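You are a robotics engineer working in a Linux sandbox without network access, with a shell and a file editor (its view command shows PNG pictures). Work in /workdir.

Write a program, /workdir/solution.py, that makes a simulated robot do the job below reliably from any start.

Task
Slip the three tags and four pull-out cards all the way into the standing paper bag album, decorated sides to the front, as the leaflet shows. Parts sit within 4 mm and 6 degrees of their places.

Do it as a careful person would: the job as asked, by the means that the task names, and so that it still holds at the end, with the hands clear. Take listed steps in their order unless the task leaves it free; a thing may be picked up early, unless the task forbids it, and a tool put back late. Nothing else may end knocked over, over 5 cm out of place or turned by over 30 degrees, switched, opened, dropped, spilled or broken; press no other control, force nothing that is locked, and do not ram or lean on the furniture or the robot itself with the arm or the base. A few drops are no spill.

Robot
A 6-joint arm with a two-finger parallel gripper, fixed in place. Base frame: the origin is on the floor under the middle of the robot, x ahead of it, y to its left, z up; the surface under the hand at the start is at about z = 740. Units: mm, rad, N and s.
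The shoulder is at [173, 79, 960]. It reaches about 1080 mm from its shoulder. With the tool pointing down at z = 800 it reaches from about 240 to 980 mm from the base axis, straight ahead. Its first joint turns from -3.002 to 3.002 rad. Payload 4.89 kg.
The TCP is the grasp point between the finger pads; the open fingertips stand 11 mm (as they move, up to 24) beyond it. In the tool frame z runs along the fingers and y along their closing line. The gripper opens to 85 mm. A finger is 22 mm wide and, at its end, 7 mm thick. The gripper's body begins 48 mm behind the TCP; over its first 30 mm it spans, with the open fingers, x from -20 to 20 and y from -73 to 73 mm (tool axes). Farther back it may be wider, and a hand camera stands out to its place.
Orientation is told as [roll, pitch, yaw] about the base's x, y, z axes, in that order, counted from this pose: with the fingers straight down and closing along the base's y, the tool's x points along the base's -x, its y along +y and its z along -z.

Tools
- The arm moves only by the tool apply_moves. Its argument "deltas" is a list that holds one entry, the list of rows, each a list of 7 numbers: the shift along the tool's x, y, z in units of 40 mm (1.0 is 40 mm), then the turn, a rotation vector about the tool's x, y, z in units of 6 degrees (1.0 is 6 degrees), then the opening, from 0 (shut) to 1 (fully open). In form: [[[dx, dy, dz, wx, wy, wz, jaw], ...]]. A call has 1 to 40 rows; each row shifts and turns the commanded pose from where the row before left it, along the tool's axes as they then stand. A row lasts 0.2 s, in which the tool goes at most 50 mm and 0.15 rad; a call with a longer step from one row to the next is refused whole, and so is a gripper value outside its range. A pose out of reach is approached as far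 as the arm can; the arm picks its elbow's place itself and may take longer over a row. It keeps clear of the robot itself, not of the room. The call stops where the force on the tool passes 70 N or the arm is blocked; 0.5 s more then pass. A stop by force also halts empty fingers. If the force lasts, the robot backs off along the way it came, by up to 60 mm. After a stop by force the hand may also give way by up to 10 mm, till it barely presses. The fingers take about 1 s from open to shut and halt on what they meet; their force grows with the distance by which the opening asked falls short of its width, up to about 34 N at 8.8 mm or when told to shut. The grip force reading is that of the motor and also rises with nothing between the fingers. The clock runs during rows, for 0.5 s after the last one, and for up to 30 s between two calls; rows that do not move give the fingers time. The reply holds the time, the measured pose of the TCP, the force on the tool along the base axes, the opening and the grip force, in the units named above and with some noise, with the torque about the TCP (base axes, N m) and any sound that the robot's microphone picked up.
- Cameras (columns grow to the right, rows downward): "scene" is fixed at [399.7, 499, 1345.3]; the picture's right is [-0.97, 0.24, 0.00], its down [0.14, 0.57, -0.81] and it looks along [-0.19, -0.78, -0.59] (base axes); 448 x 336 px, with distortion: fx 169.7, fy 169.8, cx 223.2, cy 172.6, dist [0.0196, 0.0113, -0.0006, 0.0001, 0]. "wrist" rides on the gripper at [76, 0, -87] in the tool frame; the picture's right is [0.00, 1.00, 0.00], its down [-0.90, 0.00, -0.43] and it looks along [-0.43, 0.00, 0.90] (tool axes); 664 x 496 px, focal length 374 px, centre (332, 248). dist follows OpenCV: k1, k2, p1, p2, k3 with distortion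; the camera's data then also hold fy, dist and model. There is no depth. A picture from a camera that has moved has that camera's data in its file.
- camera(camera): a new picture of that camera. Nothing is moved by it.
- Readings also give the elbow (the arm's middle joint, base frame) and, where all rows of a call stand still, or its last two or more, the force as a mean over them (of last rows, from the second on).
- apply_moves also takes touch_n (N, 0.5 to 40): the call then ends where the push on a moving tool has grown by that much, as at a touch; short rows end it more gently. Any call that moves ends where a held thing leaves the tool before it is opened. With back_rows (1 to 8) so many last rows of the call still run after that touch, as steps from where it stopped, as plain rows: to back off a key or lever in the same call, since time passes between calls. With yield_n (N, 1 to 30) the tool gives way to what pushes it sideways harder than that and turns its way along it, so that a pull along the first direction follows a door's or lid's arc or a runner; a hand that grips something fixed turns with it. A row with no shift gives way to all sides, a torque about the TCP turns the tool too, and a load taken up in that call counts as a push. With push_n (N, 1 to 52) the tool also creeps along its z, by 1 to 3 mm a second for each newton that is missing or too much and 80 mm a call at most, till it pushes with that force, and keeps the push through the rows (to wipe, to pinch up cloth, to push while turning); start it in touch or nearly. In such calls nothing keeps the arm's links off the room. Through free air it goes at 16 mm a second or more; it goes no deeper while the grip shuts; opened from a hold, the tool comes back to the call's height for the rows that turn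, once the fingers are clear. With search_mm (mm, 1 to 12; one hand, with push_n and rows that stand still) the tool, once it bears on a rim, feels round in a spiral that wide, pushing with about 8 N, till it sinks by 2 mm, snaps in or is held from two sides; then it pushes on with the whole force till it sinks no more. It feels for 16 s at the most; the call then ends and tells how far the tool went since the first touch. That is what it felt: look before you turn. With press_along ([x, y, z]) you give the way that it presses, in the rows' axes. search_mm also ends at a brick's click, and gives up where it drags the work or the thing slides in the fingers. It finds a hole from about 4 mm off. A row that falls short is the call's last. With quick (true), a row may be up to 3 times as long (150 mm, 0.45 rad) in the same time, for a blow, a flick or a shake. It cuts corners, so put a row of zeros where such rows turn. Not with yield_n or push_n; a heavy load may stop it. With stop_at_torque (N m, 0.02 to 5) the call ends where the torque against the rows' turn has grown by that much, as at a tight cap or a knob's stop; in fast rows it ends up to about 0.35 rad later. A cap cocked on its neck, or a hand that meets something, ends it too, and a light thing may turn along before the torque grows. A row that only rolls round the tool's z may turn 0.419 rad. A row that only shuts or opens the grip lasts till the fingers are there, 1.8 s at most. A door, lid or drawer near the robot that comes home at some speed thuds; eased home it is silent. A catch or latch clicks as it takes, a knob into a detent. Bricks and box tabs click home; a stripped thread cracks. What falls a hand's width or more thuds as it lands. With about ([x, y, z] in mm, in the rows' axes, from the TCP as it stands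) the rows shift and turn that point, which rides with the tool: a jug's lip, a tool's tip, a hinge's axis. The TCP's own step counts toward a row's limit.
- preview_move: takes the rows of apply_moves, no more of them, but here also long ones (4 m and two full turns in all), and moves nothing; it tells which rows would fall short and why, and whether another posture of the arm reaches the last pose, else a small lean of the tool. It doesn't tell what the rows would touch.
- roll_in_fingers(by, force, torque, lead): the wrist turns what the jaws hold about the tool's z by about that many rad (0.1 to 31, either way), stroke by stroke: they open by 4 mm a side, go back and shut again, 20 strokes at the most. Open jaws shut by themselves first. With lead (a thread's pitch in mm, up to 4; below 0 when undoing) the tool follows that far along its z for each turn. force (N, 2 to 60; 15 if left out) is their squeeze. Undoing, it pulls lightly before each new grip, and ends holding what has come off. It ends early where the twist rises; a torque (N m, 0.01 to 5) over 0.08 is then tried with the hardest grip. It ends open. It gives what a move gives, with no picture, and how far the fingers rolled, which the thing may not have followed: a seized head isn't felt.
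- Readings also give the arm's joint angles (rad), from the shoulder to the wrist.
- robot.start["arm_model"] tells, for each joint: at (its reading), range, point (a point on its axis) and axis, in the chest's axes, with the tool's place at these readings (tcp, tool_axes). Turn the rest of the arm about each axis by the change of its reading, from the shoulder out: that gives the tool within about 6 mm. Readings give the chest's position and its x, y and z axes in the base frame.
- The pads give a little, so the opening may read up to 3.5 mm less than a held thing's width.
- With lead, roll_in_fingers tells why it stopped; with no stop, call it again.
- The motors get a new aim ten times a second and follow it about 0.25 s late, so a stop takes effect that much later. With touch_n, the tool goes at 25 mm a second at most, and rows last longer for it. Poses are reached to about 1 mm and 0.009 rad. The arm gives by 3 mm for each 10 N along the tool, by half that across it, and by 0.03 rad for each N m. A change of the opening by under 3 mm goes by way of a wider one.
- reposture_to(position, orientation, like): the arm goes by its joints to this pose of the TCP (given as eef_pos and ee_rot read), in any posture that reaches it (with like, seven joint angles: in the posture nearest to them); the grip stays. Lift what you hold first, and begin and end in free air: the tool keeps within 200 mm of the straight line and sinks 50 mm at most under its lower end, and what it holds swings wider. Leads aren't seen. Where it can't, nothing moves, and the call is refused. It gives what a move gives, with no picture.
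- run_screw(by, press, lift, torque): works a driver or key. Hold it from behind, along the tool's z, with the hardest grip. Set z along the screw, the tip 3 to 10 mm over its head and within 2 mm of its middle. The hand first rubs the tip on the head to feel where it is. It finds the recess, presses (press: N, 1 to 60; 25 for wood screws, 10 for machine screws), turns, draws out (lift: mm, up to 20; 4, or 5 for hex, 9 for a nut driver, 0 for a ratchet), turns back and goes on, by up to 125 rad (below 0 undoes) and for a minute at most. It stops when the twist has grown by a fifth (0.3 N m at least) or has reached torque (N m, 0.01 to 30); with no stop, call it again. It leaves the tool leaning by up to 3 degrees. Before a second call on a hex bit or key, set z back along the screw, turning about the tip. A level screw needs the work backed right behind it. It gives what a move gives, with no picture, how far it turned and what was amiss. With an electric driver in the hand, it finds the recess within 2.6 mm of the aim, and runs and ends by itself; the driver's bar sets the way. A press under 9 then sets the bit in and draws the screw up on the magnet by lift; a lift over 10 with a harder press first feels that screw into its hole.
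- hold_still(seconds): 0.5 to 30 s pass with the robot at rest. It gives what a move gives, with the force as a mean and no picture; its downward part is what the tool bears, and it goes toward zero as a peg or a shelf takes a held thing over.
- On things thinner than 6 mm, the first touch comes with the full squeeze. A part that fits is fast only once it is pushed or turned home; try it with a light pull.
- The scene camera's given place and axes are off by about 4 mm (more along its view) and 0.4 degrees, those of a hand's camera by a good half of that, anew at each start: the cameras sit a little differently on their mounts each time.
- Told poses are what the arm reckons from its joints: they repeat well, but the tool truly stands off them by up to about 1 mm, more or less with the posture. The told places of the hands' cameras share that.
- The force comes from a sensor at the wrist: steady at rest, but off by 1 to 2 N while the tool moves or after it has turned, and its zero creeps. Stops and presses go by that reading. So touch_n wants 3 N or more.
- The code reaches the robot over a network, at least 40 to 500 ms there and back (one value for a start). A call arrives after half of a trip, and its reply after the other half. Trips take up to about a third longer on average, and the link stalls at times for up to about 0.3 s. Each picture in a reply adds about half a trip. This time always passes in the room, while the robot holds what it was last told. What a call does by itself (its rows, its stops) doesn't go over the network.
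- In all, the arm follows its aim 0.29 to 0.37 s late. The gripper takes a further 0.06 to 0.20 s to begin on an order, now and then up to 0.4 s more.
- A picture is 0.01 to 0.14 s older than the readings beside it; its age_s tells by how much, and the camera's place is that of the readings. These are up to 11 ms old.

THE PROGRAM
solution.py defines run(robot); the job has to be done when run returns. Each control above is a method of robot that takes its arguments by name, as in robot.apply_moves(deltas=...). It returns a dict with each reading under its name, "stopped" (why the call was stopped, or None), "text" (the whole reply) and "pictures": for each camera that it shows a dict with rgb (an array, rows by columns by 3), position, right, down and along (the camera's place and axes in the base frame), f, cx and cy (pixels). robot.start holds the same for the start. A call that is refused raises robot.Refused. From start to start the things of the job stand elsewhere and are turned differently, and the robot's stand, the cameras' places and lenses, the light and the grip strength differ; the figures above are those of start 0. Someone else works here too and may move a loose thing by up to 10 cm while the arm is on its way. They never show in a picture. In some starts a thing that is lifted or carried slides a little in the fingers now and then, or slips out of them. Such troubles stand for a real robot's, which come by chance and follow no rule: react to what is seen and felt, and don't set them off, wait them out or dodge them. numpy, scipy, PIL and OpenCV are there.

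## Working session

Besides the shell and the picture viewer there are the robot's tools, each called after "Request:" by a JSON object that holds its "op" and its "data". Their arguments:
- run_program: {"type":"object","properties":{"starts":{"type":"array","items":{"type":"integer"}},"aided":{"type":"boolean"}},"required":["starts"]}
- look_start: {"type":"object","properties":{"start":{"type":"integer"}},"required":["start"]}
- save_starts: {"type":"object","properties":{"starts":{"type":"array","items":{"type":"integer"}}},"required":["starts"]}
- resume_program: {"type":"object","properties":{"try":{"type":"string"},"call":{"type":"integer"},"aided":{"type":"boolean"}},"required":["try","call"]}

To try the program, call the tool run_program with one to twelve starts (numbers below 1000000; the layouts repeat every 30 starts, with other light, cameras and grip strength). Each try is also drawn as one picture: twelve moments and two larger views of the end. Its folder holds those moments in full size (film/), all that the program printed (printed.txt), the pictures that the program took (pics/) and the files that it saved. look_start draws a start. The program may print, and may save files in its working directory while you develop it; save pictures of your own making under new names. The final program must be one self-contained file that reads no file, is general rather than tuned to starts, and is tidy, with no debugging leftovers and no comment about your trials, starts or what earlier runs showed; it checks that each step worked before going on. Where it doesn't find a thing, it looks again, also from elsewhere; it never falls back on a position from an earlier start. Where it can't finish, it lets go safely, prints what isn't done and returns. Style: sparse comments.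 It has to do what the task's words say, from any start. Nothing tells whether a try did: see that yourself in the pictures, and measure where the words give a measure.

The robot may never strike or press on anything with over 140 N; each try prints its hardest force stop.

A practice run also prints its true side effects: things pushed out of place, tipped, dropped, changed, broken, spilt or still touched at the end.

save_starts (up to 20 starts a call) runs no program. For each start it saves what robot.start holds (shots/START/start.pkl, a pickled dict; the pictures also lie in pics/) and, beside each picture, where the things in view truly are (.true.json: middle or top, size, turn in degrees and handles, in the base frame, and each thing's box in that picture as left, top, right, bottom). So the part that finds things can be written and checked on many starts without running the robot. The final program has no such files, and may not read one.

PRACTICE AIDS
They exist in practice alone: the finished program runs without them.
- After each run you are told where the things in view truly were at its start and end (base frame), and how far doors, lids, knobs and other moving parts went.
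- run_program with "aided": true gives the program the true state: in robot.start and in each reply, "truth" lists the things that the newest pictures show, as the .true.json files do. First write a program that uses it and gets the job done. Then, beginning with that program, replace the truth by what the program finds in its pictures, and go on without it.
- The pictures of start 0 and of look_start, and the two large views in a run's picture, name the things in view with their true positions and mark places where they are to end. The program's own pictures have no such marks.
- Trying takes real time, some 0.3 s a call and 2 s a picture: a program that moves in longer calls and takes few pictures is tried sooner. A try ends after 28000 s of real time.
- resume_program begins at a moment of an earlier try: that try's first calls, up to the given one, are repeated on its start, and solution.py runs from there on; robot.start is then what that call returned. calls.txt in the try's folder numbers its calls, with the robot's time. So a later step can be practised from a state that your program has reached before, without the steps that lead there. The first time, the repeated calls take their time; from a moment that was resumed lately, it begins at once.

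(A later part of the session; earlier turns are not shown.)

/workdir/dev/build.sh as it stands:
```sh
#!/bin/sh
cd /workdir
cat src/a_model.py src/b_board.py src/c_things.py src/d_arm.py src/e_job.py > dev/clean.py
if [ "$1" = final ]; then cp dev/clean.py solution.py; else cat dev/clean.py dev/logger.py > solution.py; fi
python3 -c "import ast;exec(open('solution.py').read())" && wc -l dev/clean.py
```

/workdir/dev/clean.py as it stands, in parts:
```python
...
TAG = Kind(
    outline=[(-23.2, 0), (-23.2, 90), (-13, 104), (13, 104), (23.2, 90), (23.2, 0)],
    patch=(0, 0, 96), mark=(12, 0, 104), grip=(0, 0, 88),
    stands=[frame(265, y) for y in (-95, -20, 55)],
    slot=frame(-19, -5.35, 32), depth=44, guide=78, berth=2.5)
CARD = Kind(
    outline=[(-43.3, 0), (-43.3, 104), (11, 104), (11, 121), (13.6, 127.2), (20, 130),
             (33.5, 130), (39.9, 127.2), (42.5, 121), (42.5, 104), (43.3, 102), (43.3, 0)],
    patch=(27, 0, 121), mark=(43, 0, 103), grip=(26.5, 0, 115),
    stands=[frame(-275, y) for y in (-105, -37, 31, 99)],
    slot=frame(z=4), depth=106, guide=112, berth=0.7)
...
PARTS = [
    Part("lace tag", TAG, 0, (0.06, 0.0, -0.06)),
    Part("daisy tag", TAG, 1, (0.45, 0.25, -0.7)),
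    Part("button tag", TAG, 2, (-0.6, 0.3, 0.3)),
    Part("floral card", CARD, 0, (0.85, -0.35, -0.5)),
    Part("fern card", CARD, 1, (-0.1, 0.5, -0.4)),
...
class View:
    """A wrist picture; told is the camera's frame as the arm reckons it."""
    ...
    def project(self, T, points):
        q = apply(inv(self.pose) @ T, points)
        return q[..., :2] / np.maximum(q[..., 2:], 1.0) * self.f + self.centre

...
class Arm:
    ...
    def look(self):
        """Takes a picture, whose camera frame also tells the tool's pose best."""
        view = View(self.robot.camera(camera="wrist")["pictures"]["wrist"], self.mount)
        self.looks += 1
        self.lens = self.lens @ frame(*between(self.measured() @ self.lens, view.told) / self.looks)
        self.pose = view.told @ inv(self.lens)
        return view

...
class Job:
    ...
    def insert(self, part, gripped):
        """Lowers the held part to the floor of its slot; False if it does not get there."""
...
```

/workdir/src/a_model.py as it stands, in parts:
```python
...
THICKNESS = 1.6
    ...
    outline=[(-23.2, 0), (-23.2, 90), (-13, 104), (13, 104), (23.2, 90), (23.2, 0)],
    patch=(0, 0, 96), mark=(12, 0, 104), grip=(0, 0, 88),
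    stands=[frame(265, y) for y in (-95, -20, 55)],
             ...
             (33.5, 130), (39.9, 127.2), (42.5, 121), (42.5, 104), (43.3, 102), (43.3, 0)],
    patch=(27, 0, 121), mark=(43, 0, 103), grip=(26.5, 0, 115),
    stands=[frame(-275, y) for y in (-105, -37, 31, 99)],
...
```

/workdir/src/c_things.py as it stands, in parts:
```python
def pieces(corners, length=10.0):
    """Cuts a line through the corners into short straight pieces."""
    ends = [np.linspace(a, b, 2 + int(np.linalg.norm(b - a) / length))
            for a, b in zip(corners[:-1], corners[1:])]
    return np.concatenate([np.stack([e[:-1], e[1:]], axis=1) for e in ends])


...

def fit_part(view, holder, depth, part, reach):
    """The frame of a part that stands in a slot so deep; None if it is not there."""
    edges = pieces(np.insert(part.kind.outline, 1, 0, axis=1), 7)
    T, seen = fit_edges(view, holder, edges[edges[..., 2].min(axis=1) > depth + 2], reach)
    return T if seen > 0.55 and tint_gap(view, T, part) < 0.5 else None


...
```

```bash
cd /workdir && head -75 runs/010_start18/log.txt | cut -c1-200; echo ...; tail -62 runs/010_start18/log.txt | cut -c1-220
```

```text
   0.0 #-1 >> find_board
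   0.0 #0 look off [ 0.  0.  0. -0. -0. -0.]
   0.0 #0 search_board [array([629.61,  35.79, 759.58,   0.  ,   0.  , -89.6 ]), 0.318]
   3.6 #0 move 8 {} [543.9, 35.0, 1109.5] F [-0.7, -0.1, 0.4] T [0.0, -0.07, -0.01] open 85.3 [] 
   3.6 #1 look off [ 0.56 -0.23  0.17 -0.08 -0.12  0.3 ]
   3.6 #1 search_board [array([ 628.96, -166.94,  761.48,    0.  ,    0.  ,  -89.7 ]), 0.627]
   6.9 #1 move 7 {} [544.8, -167.3, 1112.4] F [0.4, -0.6, 0.9] T [0.08, 0.07, 0.0] open 85.3 [] 
   6.9 #2 look off [-0.82  0.21 -0.9   0.09  0.15 -0.38]
   6.9 #2 search_board [array([ 628.13, -167.89,  762.38,    0.  ,    0.  ,  -89.9 ]), 0.82]
   6.9 #2 track_board [ 0.1   0.58 -2.27 -0.19  0.08  0.01]
   6.9 #2 << find_board view
   9.8 #2 move 4 {} [489.9, -167.9, 1020.2] F [-1.2, -0.3, -0.4] T [0.06, -0.14, 0.01] open 85.3 [] 
   9.8 #3 look off [-0.39  0.72  0.11  0.01  0.32 -0.04]
  12.0 #3 move 7 {} [589.2, -168.6, 990.8] F [0.5, -0.5, 0.9] T [0.02, -0.01, -0.04] open 85.3 [] 
  12.0 #4 look off [ 0.87 -0.37 -0.2  -0.02 -0.36  0.14]
  15.5 #4 move 13 {} [560.7, -188.5, 990.3] F [0.0, -2.6, 2.9] T [0.43, -0.02, 0.02] open 85.3 [] 
  15.5 #5 look off [-0.44  1.36  0.21  0.17 -0.07  0.03]
  19.9 #5 move 18 {} [558.5, -48.9, 990.5] F [0.3, 0.9, -1.7] T [-0.16, 0.05, -0.01] open 85.3 [] 
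  19.9 #6 look off [0.92 0.25 0.07 0.08 0.03 0.21]
  22.4 #6 move 8 {} [559.6, -227.9, 989.8] F [0.9, 1.5, -1.8] T [-0.37, 0.14, -0.03] open 85.3 [] 
  22.4 #7 look off [-0.65  0.03  0.24 -0.17 -0.26  0.02]
  24.6 #7 move 7 {} [559.9, -209.1, 990.7] F [-0.6, 3.0, -2.7] T [-0.33, -0.02, -0.07] open 85.3 [] 
  24.6 #8 look off [ 0.07 -0.3  -0.85  0.58  0.02 -0.15]
  24.6 #8 calibrate [array([ 630.  , -169.87,  758.35,   -0.  ,    0.1 ,  -90.03]), array([-1.1 , -0.88,  1.91, -0.16, -0.1 ,  0.13])]
  24.6 #8 >> place lace tag
  31.9 #8 move 14 {} [730.4, -169.1, 1056.0] F [0.0, -0.5, 0.3] T [0.04, -0.04, -0.02] open 85.3 [] 
  31.9 #9 look off [-0.5   1.18  2.03  0.17  0.54 -0.32]
  31.9 #9 track_board [-0.25 -0.03 -0.04 -0.    0.01 -0.  ]
  31.9 #9 fit_edges (array([ 0.  , -0.2 ,  0.  , -0.  ,  0.  ,  0.14]), np.float64(0.84))
  31.9 #9 >> find_in_stand lace tag
  35.7 #9 move 14 {} [480.5, -414.5, 1088.3] F [-0.6, 1.9, -3.3] T [-0.29, -0.19, -0.09] open 85.3 [] 
  35.7 #10 look off [-0.39 -0.19  0.07  0.21  0.08 -0.12]
  35.7 #10 track_board [ 0.16  0.14  0.03  0.01 -0.03  0.01]
  37.7 #10 move 5 {} [424.8, -414.5, 978.6] F [-0.4, 1.7, -2.8] T [-0.28, -0.13, -0.06] open 85.3 [] 
  37.7 #11 look off [-0.36  0.45 -0.47  0.05  0.08 -0.16]
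  37.7 #11 track_board [ 0.24 -0.    0.15  0.04 -0.01 -0.02]
  37.7 #11 fit_edges (array([-0.77, -1.04,  0.  , -0.32,  0.  ,  0.  ]), np.float64(0.93))
  37.7 #11 fit_part ('lace tag', np.float64(0.06))
  37.7 #11 << find_in_stand [264.23 -95.     0.     0.     0.     0.  ]
  37.7 #11 >> take lace tag
  39.7 #11 move 5 {} [534.8, -434.5, 934.4] F [0.7, 2.3, -3.4] T [-0.39, 0.13, -0.02] open 31.7 [] 
  39.7 #12 look off [ 0.11  0.25  1.01 -0.13  0.08  0.14]
  39.7 #12 track_board [-0.24  0.12  0.02 -0.03 -0.01  0.01]
  43.4 #12 move 14 {'touch_n': 5} [534.6, -434.8, 870.8] F [-0.7, 0.7, 1.2] T [-0.1, -0.08, 0.01] open 31.7 [] 
  45.1 #12 move 2 {} [534.6, -434.8, 870.8] F [-1.1, 1.2, 0.8] T [-0.15, -0.05, 0.01] open 3.6 [] 
  45.1 #13 look off [ 0.91  0.66 -0.46  0.16 -0.38  0.15]
  45.1 #13 track_board [ 0.43 -0.22  0.36 -0.    0.    0.04]
  48.0 #13 move 10 {} [534.8, -434.1, 1026.7] F [-1.3, 0.3, -0.7] T [-0.04, -0.18, -0.01] open 3.6 [] 
  48.0 #13 << take [   0.32   -1.    112.1  -180.      0.      0.59]
  48.0 #13 >> insert lace tag
  51.1 #13 move 12 {} [644.6, -13.9, 1026.6] F [-0.8, 0.6, -0.5] T [-0.09, -0.1, -0.02] open 3.6 [] 
  51.1 #14 look off [-0.65 -0.3   0.52 -0.22 -0.28  0.03]
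  51.1 #14 track_board [-0.54 -0.03 -0.73 -0.02  0.01 -0.01]
  51.1 #14 find_corner [331.45 175.41]
  51.1 #14 find_mark [331.34 302.12]
  51.1 #14 fit_held [-0.23  0.4  -1.85  0.01  0.14  0.  ]
  53.3 #14 move 6 {} [670.0, -5.9, 1017.6] F [-0.3, 0.6, 0.0] T [-0.1, -0.03, 0.01] open 3.6 [] 
  53.3 #15 look off [0.05 0.3  0.29 0.03 0.07 0.03]
  53.3 #15 track_board [ 0.16 -0.12  0.1  -0.02  0.01  0.01]
  56.2 #15 move 10 {'touch_n': 3} [670.1, -6.0, 991.2] F [-0.2, 0.6, -0.5] T [-0.08, -0.02, 0.01] open 3.6 [] 
  56.2 #16 look off [ 0.2  -0.17  0.09  0.05  0.07  0.05]
  56.2 #16 track_board [ 0.01  0.28 -0.03 -0.01  0.    0.01]
  65.1 #16 move 40 {'touch_n': 3} [673.1, -4.9, 940.8] F [0.3, 0.0, 0.1] T [0.01, 0.04, 0.0] open 3.6 [] 
  65.1 #17 look off [-0.06 -0.08 -0.73  0.06  0.08  0.05]
  65.1 #17 track_board [-0.02 -0.15  0.02  0.    0.02 -0.02]
  70.0 #17 move 25 {'touch_n': 3.5} [672.7, -4.4, 905.5] F [-0.2, 0.1, 0.3] T [0.0, -0.01, 0.01] open 3.6 ['stopped in row 20: the force on the tool changed by as much as was ask'] 
  70.0 #17 << insert True
  71.5 #17 move 2 {} [672.7, -4.4, 905.5] F [0.1, -0.3, 0.2] T [0.06, 0.02, 0.0] open 10.1 [] 
  73.4 #17 move 6 {} [672.5, -4.5, 977.8] F [-0.1, 0.2, -0.2] T [-0.04, -0.03, -0.02] open 10.1 [] 
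  73.4 #17 >> find_in_album lace tag
  74.9 #17 move 4 {} [562.9, -19.7, 978.2] F [-0.9, -0.5, -0.3] T [0.08, -0.13, 0.04] open 85.3 [] 
  74.9 #18 look off [-0.08  0.09 -0.06 -0.1   0.24 -0.07]
  74.9 #18 track_board [ 0.32 -0.03  0.32  0.    0.   -0.02]
  74.9 #18 fit_edges (array([-1.71,  0.  , -2.46,  0.  , -0.  , -0.  ]), np.float64(0.64))
  74.9 #18 fit_part ('lace tag', np.float64(0.23))
...
 296.9 #66 move 9 {} [728.7, 78.2, 1053.2] F [-0.7, 1.0, -0.2] T [-0.13, -0.08, -0.01] open 0.0 ['stopped in row 9: the held thing left the tool; the commanded pose is '] SLIPPED
 296.9 #66 << take None
 298.2 #66 move 2 {} [728.7, 78.2, 1053.2] F [-0.3, 0.7, 0.0] T [-0.1, -0.03, 0.0] open 10.1 [] 
 301.7 #66 move 14 {} [730.8, -169.8, 1058.1] F [0.2, -2.5, 2.0] T [0.42, -0.07, -0.04] open 85.3 [] 
 301.7 #67 look off [-0.19  0.07 -0.41  0.08 -0.2   0.13]
 301.7 #67 track_board [ 0.29  0.36  0.27  0.02 -0.02 -0.01]
 301.7 #67 fit_edges (array([ 0.9 , -0.1 ,  0.  ,  0.  , -0.  ,  0.11]), np.float64(0.62))
 301.7 #67 >> find_in_stand dotted card
 305.4 #67 move 14 {} [618.7, 98.5, 979.2] F [-0.3, -0.3, -0.9] T [0.06, -0.05, 0.05] open 85.3 [] 
 305.4 #68 look off [ 0.01  0.88 -1.21 -0.15 -0.04 -0.35]
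 305.4 #68 track_board [-0.12 -0.28 -0.12 -0.01  0.    0.03]
 305.4 #68 fit_edges (array([ 2.14,  0.48,  0.  ,  3.  , -0.  ,  0.  ]), np.float64(0.56))
 305.4 #68 fit_part ('dotted card', np.float64(0.14))
 305.4 #68 << find_in_stand [-272.86   99.      0.      0.      0.      0.  ]
 305.4 #68 >> take dotted card
 307.1 #68 move 4 {} [730.0, 76.3, 961.5] F [-0.5, 0.3, -0.7] T [-0.04, -0.04, 0.01] open 32.0 [] 
 307.1 #69 look off [ 0.11 -0.73  0.34 -0.06 -0.28  0.21]
 307.1 #69 track_board [-0.09  0.47  0.02  0.    0.    0.03]
 310.8 #69 move 14 {'touch_n': 5} [729.7, 76.3, 896.7] F [0.0, 0.4, 1.1] T [-0.05, 0.01, -0.01] open 32.0 [] 
 312.5 #69 move 2 {} [729.7, 76.2, 896.7] F [0.6, 0.2, 0.7] T [-0.02, 0.08, 0.0] open 0.0 [] 
 312.5 #70 look off [ 0.39 -0.08  0.62 -0.07  0.29 -0.17]
 312.5 #70 track_board None
 312.5 #70 << take None
 314.0 #70 move 2 {} [729.7, 76.2, 896.7] F [0.5, 0.2, 0.8] T [-0.02, 0.07, -0.01] open 10.1 [] 
 316.1 #70 move 7 {} [729.8, 76.4, 978.2] F [1.0, -1.1, 0.3] T [0.17, 0.15, -0.01] open 10.1 [] 
 319.6 #70 move 14 {} [730.4, -170.9, 1057.5] F [-0.3, -3.2, 3.6] T [0.51, -0.19, -0.09] open 85.3 [] 
 319.6 #71 look off [ 0.59 -1.03  0.25 -0.3  -0.1   0.29]
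 319.6 #71 track_board [ 0.26 -0.2   0.43  0.01 -0.01 -0.04]
 319.6 #71 fit_edges (array([ 0.9 , -0.1 ,  0.  ,  0.  , -0.  ,  0.11]), np.float64(0.64))
 319.6 #71 >> find_in_stand dotted card
 323.4 #71 move 14 {} [618.6, 97.9, 978.1] F [0.1, 0.0, -0.3] T [0.04, -0.02, 0.02] open 85.3 [] 
 323.4 #72 look off [ 0.71  1.15  0.09 -0.02  0.17  0.08]
 323.4 #72 track_board [ 0.15 -0.32 -0.4  -0.01  0.   -0.01]
 323.4 #72 fit_edges (array([ 2.4 ,  0.48, -0.  ,  3.32, -0.  ,  0.  ]), np.float64(0.49))
 323.4 #72 fit_part ('dotted card', None)
 324.7 #72 move 2 {} [619.7, 58.6, 978.2] F [-0.7, -0.7, -0.1] T [0.13, -0.06, 0.05] open 85.3 [] 
 324.7 #73 look off [-0.27 -0.05 -0.11 -0.01 -0.05 -0.37]
 324.7 #73 track_board [-0.07 -0.19  0.08 -0.01  0.01  0.03]
 324.7 #73 fit_edges (array([ 1.5 , -1.04,  0.  ,  2.3 ,  0.  ,  0.  ]), np.float64(0.44))
 324.7 #73 fit_part ('dotted card', None)
 327.0 #73 move 7 {} [415.8, 129.1, 978.6] F [-0.5, 0.4, -0.5] T [-0.01, -0.09, 0.01] open 85.3 [] 
 327.0 #74 look off [-0.6  -0.53  0.52  0.06 -0.17  0.23]
 327.0 #74 track_board [-0.1  -0.03  0.2  -0.01  0.    0.07]
 327.0 #74 fit_edges (array([ 1.43, -1.2 , -0.  ,  5.96,  0.  , -0.  ]), np.float64(0.44))
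 327.0 #74 fit_part ('dotted card', None)
 328.5 #74 move 3 {} [483.3, 128.2, 979.0] F [-0.3, -0.1, 0.0] T [0.02, -0.05, 0.03] open 85.3 [] 
 328.5 #75 look off [-0.09 -0.65  0.43 -0.29  0.06 -0.29]
 328.5 #75 track_board [-0.02  0.54  0.06 -0.01  0.01 -0.02]
 328.5 #75 fit_edges (array([ 0.15, -0.88,  0.  ,  0.22,  0.  , -0.  ]), np.float64(0.93))
 328.5 #75 fit_part ('dotted card', None)
 330.0 #75 move 3 {} [550.7, 128.3, 979.1] F [-0.8, 0.0, 0.1] T [0.02, -0.09, 0.02] open 85.3 [] 
 330.0 #76 look off [ 0.2   0.78 -0.5   0.1  -0.13  0.28]
 330.0 #76 track_board [ 0.16 -0.46 -0.09 -0.    0.   -0.06]
 330.0 #76 fit_edges (array([ 2.47, -0.32,  0.  , -3.73,  0.  ,  0.  ]), np.float64(0.35))
 330.0 #76 fit_part ('dotted card', None)
 331.5 #76 move 3 {} [619.5, 128.3, 978.5] F [-0.7, -0.4, 0.1] T [0.09, -0.07, 0.05] open 85.3 [] 
 331.5 #77 look off [-0.32 -0.04  0.15  0.17  0.24  0.14]
 331.5 #77 track_board [-0.3   0.05 -0.26 -0.   -0.   -0.04]
 331.5 #77 fit_edges (array([-0.53,  0.  ,  0.  ,  3.07,  0.  , -0.  ]), np.float64(0.47))
 331.5 #77 fit_part ('dotted card', None)
 331.5 #77 << find_in_stand None
 334.0 #77 move 8 {} [619.1, 128.4, 1108.8] F [-0.1, -0.2, 0.4] T [0.07, 0.01, 0.01] open 85.3 [] 
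```

View /workdir/runs/010_start18/film.png

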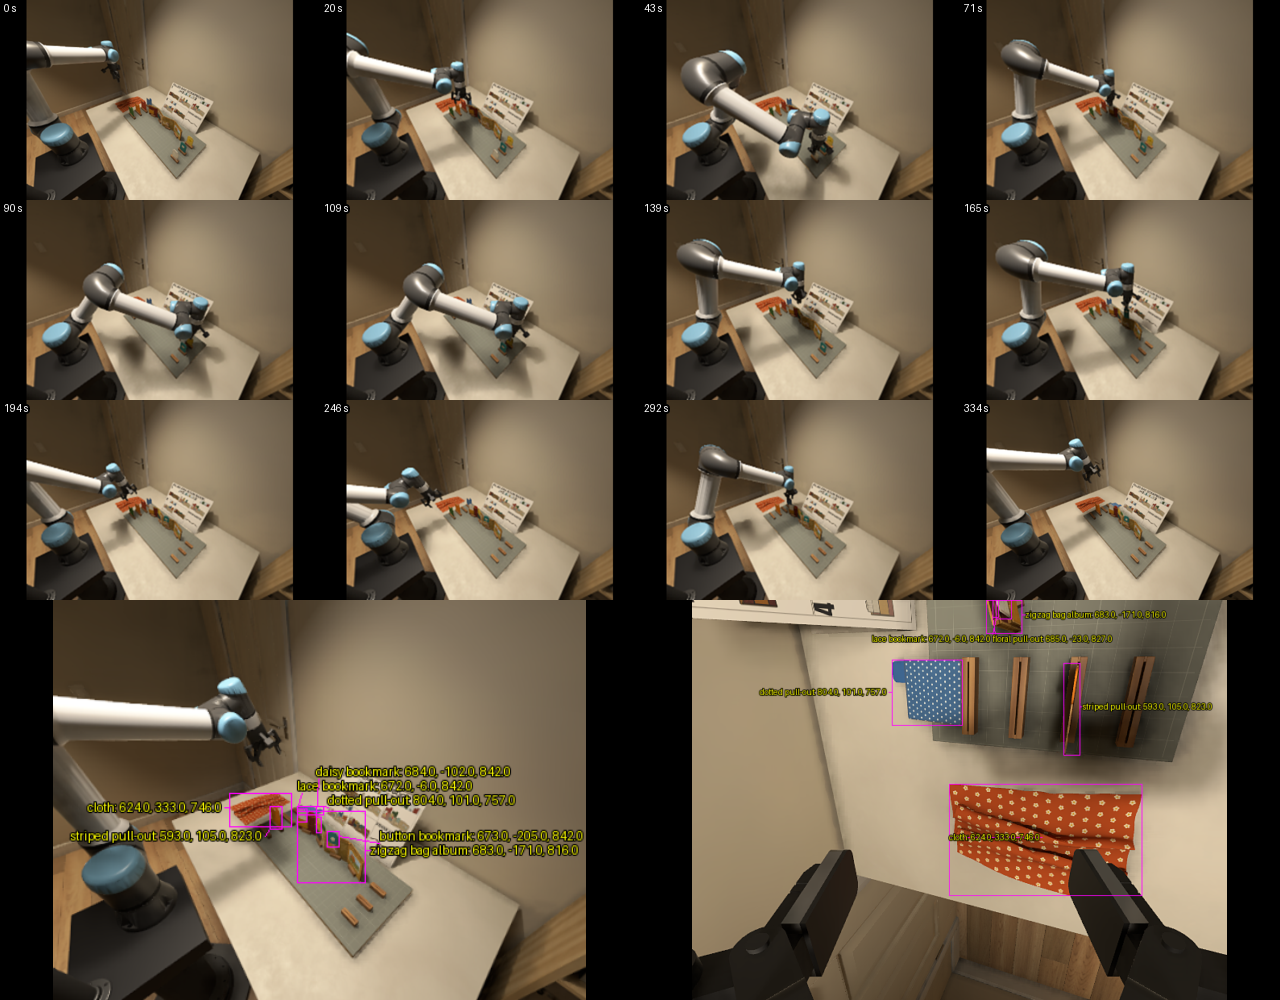

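```bash
cd /workdir && grep -E 'place|fit_|find_corner|find_mark|stopped|None' runs/010_start18/log.txt | head -66 | cut -c1-170 | sed -E 's/np.float64//g; s/array//g; s/ +/ /g'
cat > dev/rep.py <<'E'
import sys,pickle,glob,os
exec(open('/workdir/dev/clean.py').read())
np.set_printoptions(suppress=True,precision=2,linewidth=200)
BYNAME={p.name:p for p in PARTS}
class Run:
    def __init__(s,d):
        s.d=d; s.calls=pickle.load(open(d+'/fcalls.pkl','rb')); s.views={}
    def data(s,n): return pickle.load(open(f'{s.d}/v{n:03d}.pkl','rb'))
    def view(s,n,mount=None):
        if mount is None: mount=[c for c in s.calls if c[0]=='calibrate'][-1][2][1]
        d=s.data(n); v=View(d['pictures']['wrist'],mount); v.n=n; v.d=d; return v
    def arg(s,x):
        if isinstance(x,tuple) and len(x) and isinstance(x[0],str):
            if x[0]=='view': return s.view(x[1],x[2])
            if x[0]=='part': return BYNAME[x[1]]
            if x[0]=='kind': return TAG if x[1]=='TAG' else CARD
        if isinstance(x,list): return [s.arg(y) for y in x]
        return x
    def each(s,name):
        for c in s.calls:
            if c[0]==name: yield [s.arg(x) for x in c[1]],c[2]
    def board(s,n):
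        b=None
        for c in s.calls:
            if c[0]=='track_board' and c[1][0][1]<=n and c[2] is not None: b=c[2]
        return b
def crop(v,T,edges,size=420,pad=14,gamma=0.7,col=(0,255,255)):
    p=v.project(T,edges); q=p.reshape(-1,2); lo=np.maximum(q.min(0)-pad,0); hi=np.minimum(q.max(0)+pad,[663,495])
    W,H=(size,size) if np.isscalar(size) else size
    k=min(W/(hi-lo)[0],H/(hi-lo)[1]); M=np.array([[k,0,-k*lo[0]],[0,k,-k*lo[1]]])
    im=cv2.warpAffine((255*(v.rgb/255)**gamma).astype(np.uint8),M,(W,H),flags=cv2.INTER_CUBIC)
    for a in q: cv2.circle(im,tuple(np.rint((a-lo)*k*16).astype(int).tolist()),14,col,-1,cv2.LINE_AA,4)
    cv2.putText(im,str(v.n),(3,14),0,0.5,(255,0,255),1)
    return im
def save(fn,ims,cols=1):
    h=max(i.shape[0] for i in ims);w=max(i.shape[1] for i in ims)
    W=np.zeros((h*((len(ims)+cols-1)//cols),w*cols,3),np.uint8)
    for k,im in enumerate(ims): W[h*(k//cols):h*(k//cols)+im.shape[0],w*(k%cols):w*(k%cols)+im.shape[1]]=im
    cv2.imwrite(fn,W[...,::-1])
E
cat > /tmp/a.py <<'E'
exec(open('dev/rep.py').read())
r=Run('runs/010_start18'); ims=[]; al=[]
for a,res in r.each('fit_edges'):
    if a[3][5]>0: al.append(crop(a[0],res[0],a[2],(1700,250)))
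    else: ims.append(crop(a[0],res[0],a[2],340))
save('/tmp/m.png',ims[:10],5); save('/tmp/m2.png',[al[0],al[3],al[5]],1)
E
python3 /tmp/a.py
```

```text
 24.6 #8 >> place lace tag
 31.9 #9 fit_edges (([ 0. , -0.2 , 0. , -0. , 0. , 0.14]), (0.84))
 37.7 #11 fit_edges (([-0.77, -1.04, 0. , -0.32, 0. , 0. ]), (0.93))
 37.7 #11 fit_part ('lace tag', (0.06))
 51.1 #14 find_corner [331.45 175.41]
 51.1 #14 find_mark [331.34 302.12]
 51.1 #14 fit_held [-0.23 0.4 -1.85 0.01 0.14 0. ]
 70.0 #17 move 25 {'touch_n': 3.5} [672.7, -4.4, 905.5] F [-0.2, 0.1, 0.3] T [0.0, -0.01, 0.01] open 3.6 ['stopped in row 20: the force on the tool changed by as much as
 74.9 #18 fit_edges (([-1.71, 0. , -2.46, 0. , -0. , -0. ]), (0.64))
 74.9 #18 fit_part ('lace tag', (0.23))
 74.9 #18 << place None
 74.9 #18 >> place daisy tag
 79.0 #19 fit_edges (([ 0.3 , -0.3 , 0. , -0. , -0. , 0.07]), (0.78))
 82.8 #20 fit_edges (([-0.26, -1.2 , 0. , 0.69, 0. , 0. ]), (0.75))
 82.8 #20 fit_part ('daisy tag', (0.04))
 92.7 #22 move 10 {} [684.6, -436.1, 930.8] F [-1.6, 1.2, 1.0] T [-0.16, -0.17, -0.01] open 0.0 ['stopped in row 7: the held thing left the tool; the commanded pose is '
 92.7 #22 << take None
 99.4 #23 fit_edges (([-0. , -0.2 , 0. , -0. , -0. , 0.11]), (0.82))
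 103.2 #24 fit_edges (([ 0.34, 0.56, 0. , 1.52, -0. , -0. ]), (0.71))
 103.2 #24 fit_part ('daisy tag', (0.04))
 116.0 #27 find_corner [334.15 180.98]
 116.0 #27 find_mark [336.17 310.52]
 116.0 #27 fit_held [-0.87 -0.02 2.34 -0. 0.5 0. ]
 135.1 #30 move 25 {'touch_n': 3.5} [685.5, -101.7, 902.5] F [0.2, -0.4, 0.2] T [0.06, 0.03, -0.01] open 1.4 ['stopped in row 20: the force on the tool changed by as much
 140.4 #31 fit_edges (([ 0.34, 0. , -1.72, 0. , 0. , 0. ]), (0.95))
 140.4 #31 fit_part ('daisy tag', (0.05))
 140.4 #31 << place None
 140.4 #31 >> place button tag
 143.8 #32 fit_edges (([ 0.6 , -0.3 , 0. , -0. , 0. , 0.03]), (0.74))
 147.6 #33 fit_edges (([ 0.17, -0.96, 0. , 0.06, -0. , 0. ]), (0.89))
 147.6 #33 fit_part ('button tag', (0.06))
 160.4 #36 find_corner [334.07 176.28]
 160.4 #36 find_mark [335.77 290.75]
 160.4 #36 fit_held [-1.99 -0.04 -6.86 -0. 1.17 0. ]
 179.4 #39 move 25 {'touch_n': 3.5} [673.9, -203.4, 910.5] F [0.8, -0.4, 0.8] T [0.07, 0.11, 0.0] open 1.4 ['stopped in row 21: the force on the tool changed by as much a
 184.1 #40 fit_edges (([ 0.09, 0. , -1.23, -0. , 0. , 0. ]), (0.86))
 184.1 #40 fit_part ('button tag', (0.07))
 184.1 #40 << place None
 184.1 #40 >> place floral card
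 188.2 #41 fit_edges (([ 0.3 , -0.1 , -0. , 0. , 0. , 0.07]), (0.7))
 193.9 #43 fit_edges (([ 0.26, -1.12, 0. , 0.05, -0. , 0. ]), (0.98))
 193.9 #43 fit_part ('floral card', (0.12))
 205.8 #46 find_corner [333.67 178.55]
 205.8 #46 find_mark [335.08 255.38]
 205.8 #46 fit_held [-1.08 0.13 3.77 0. 0.5 -0. ]
 213.5 #48 move 20 {'touch_n': 3} [694.1, -46.8, 1006.9] F [-0.1, -0.2, 1.0] T [-0.03, 0.0, -0.01] open 1.4 ['stopped in row 12: the force on the tool changed by as much 
 216.7 #49 find_corner [333.67 178.29]
 216.7 #49 find_mark [335.09 255.38]
 216.7 #49 fit_held [-0.92 0.13 3.77 0. 0.42 -0. ]
 233.5 #52 move 36 {'touch_n': 3.5} [693.3, -48.1, 901.2] F [0.8, -0.7, -1.2] T [0.1, 0.13, 0.01] open 1.4 ['stopped in row 32: the force on the tool changed by as much a
 238.3 #53 fit_edges (([ 0.69, -0. , 0.62, -0. , -0. , -0. ]), (1.0))
 238.3 #53 fit_part ('floral card', (0.11))
 238.3 #53 << place None
 238.3 #53 >> place fern card
 242.5 #54 fit_edges (([ 0.6 , -0.2 , 0. , -0. , 0. , 0.07]), (0.64))
 246.2 #55 fit_edges (([ 0.17, -0.32, 0. , 0.51, -0. , -0. ]), (0.95))
 246.2 #55 fit_part ('fern card', (0.08))
 258.7 #58 find_corner [333.67 178.22]
 258.7 #58 find_mark [335.08 255.03]
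 258.7 #58 fit_held [-0.76 0.13 3.18 0. 0.35 -0. ]
 275.2 #61 move 36 {'touch_n': 3.5} [676.9, -146.8, 901.8] F [0.4, -0.3, 1.5] T [0.07, 0.04, 0.0] open 1.4 ['stopped in row 29: the force on the tool changed by as much a
 280.0 #62 fit_edges (([ 0. , -0. , -0.12, -0. , 0. , -0. ]), (1.0))
 280.0 #62 fit_part ('fern card', (0.1))
 280.0 #62 << place None
 280.0 #62 >> place dotted card
 283.4 #63 fit_edges (([ 0.6 , -0.2 , 0. , -0. , -0. , 0.11]), (0.61))
```

View /tmp/m.png

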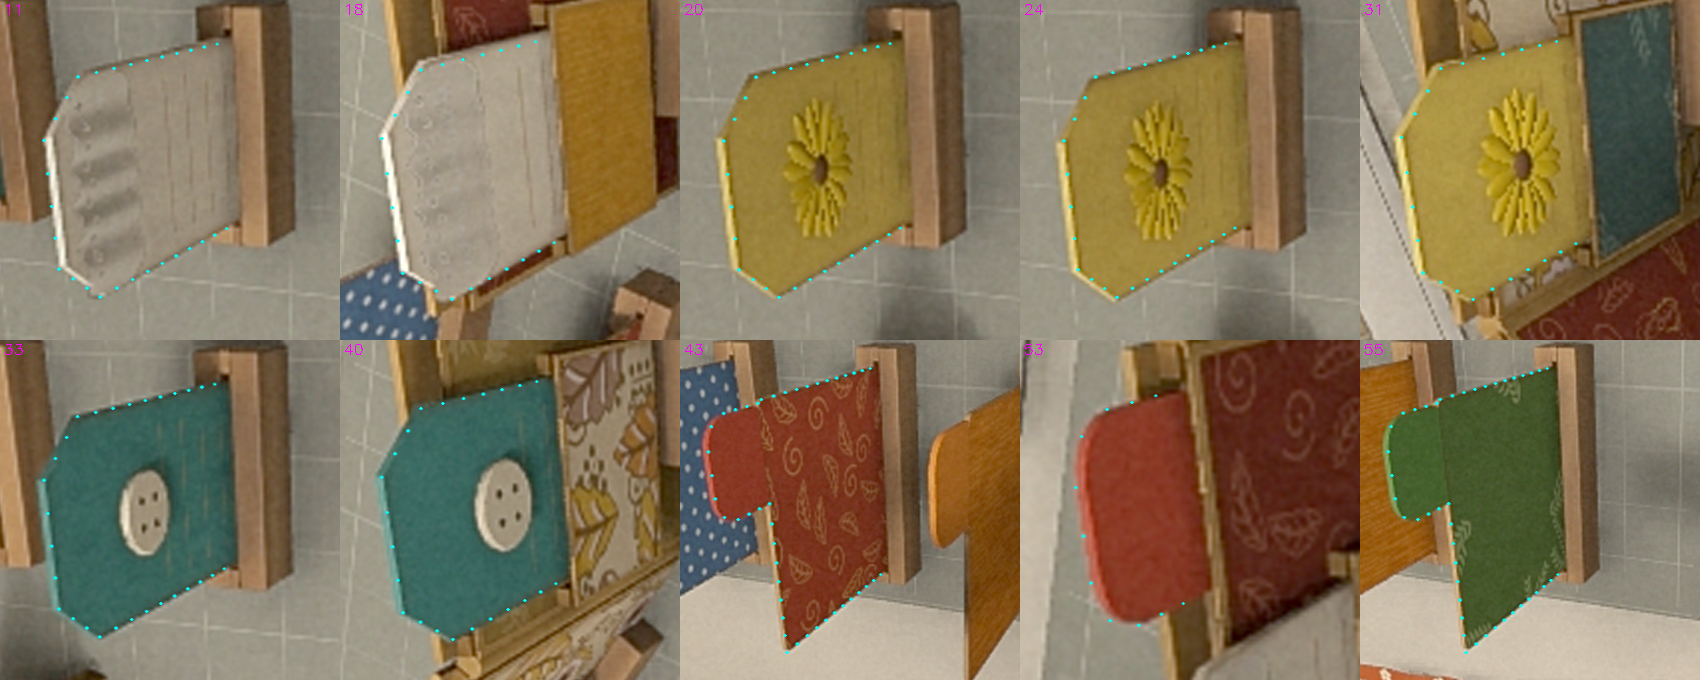

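View /tmp/m2.png

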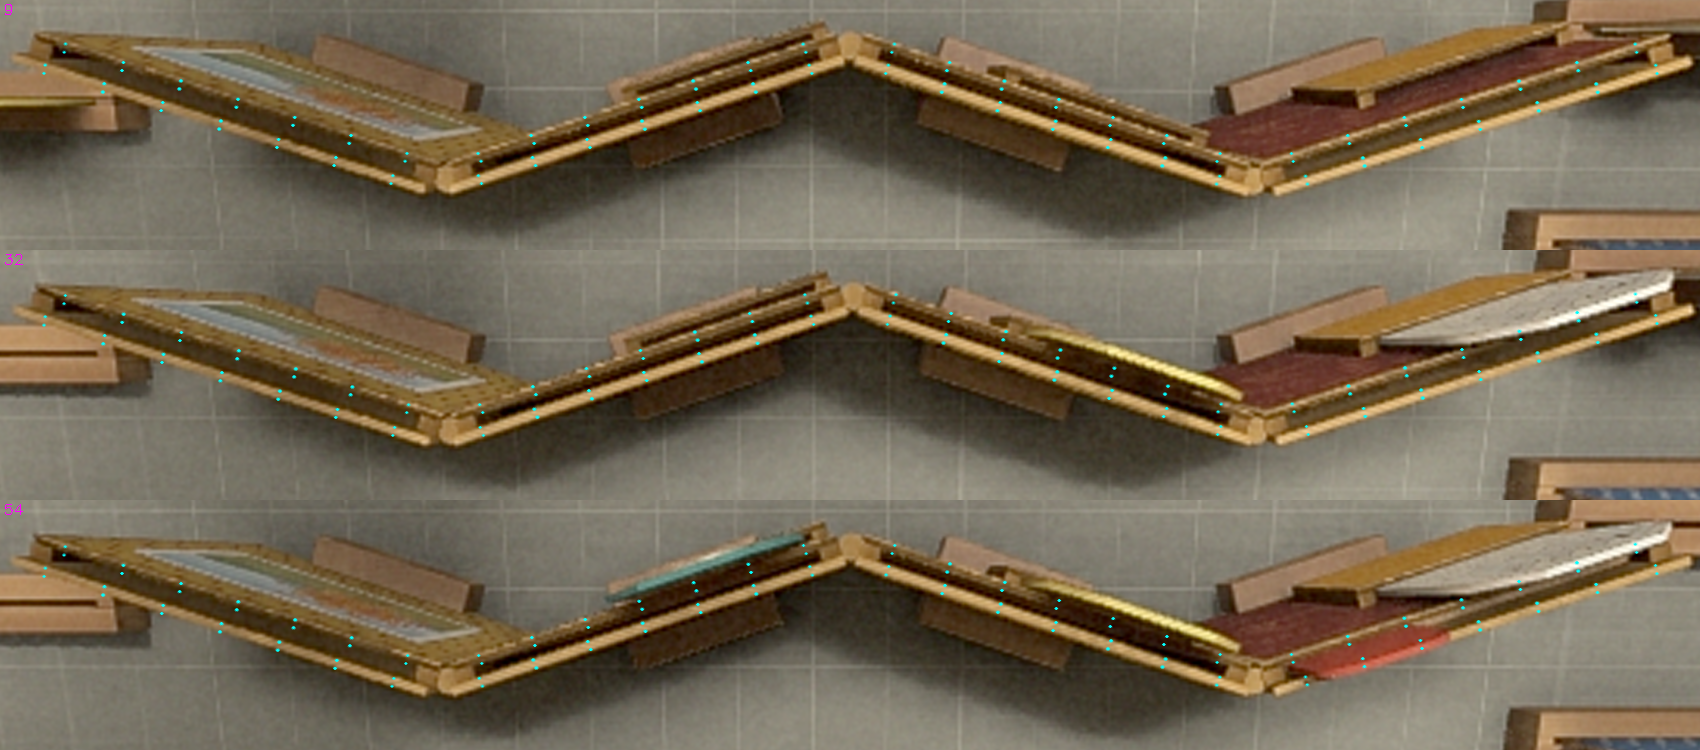

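```bash
cd /workdir && python3 - <<'E'
s=open('src/c_things.py').read()
s=s.replace('''def fit_part(view''','''def silhouette(view, T, kind, length=7.0):
    """The pieces of a part's outline, each on the face that bounds it in the picture."""
    edges = pieces(np.insert(kind.outline + kind.outline[:1], 1, 0, axis=1), length)
    sight = (inv(T) @ view.pose)[:3, 3] - edges[:, 0]
    outward = np.cross(edges[:, 1] - edges[:, 0], [0, 1, 0])
    far = np.sign(np.sum(sight * outward, axis=1)) * -np.sign(sight[:, 1])
    edges[..., 1] = far[:, None] * THICKNESS / 2
    return edges


def fit_part(view''')
s=s.replace("    edges = pieces(np.insert(part.kind.outline, 1, 0, axis=1), 7)\n","    edges = silhouette(view, holder, part.kind)\n")
s=s.replace("seen > 0.55","seen > 0.62")
open('src/c_things.py','w').write(s)
s=open('src/a_model.py').read()
s=s.replace("mark=(43, 0, 103)","mark=(42.3, 0, 104.5)").replace("mark=(12, 0, 104)","mark=(11, 0, 104)")
open('src/a_model.py','w').write(s)
E
dev/build.sh; grep -h 'held thing left' -r runs/010_start18/calls.txt | head -3; tail -5 runs/010_start18/calls.txt | cut -c1-200
```

```text
706 dev/clean.py
189 330.0 s apply_moves
190 330.1 s camera
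191 331.5 s apply_moves
192 331.6 s camera
193 334.0 s apply_moves
```

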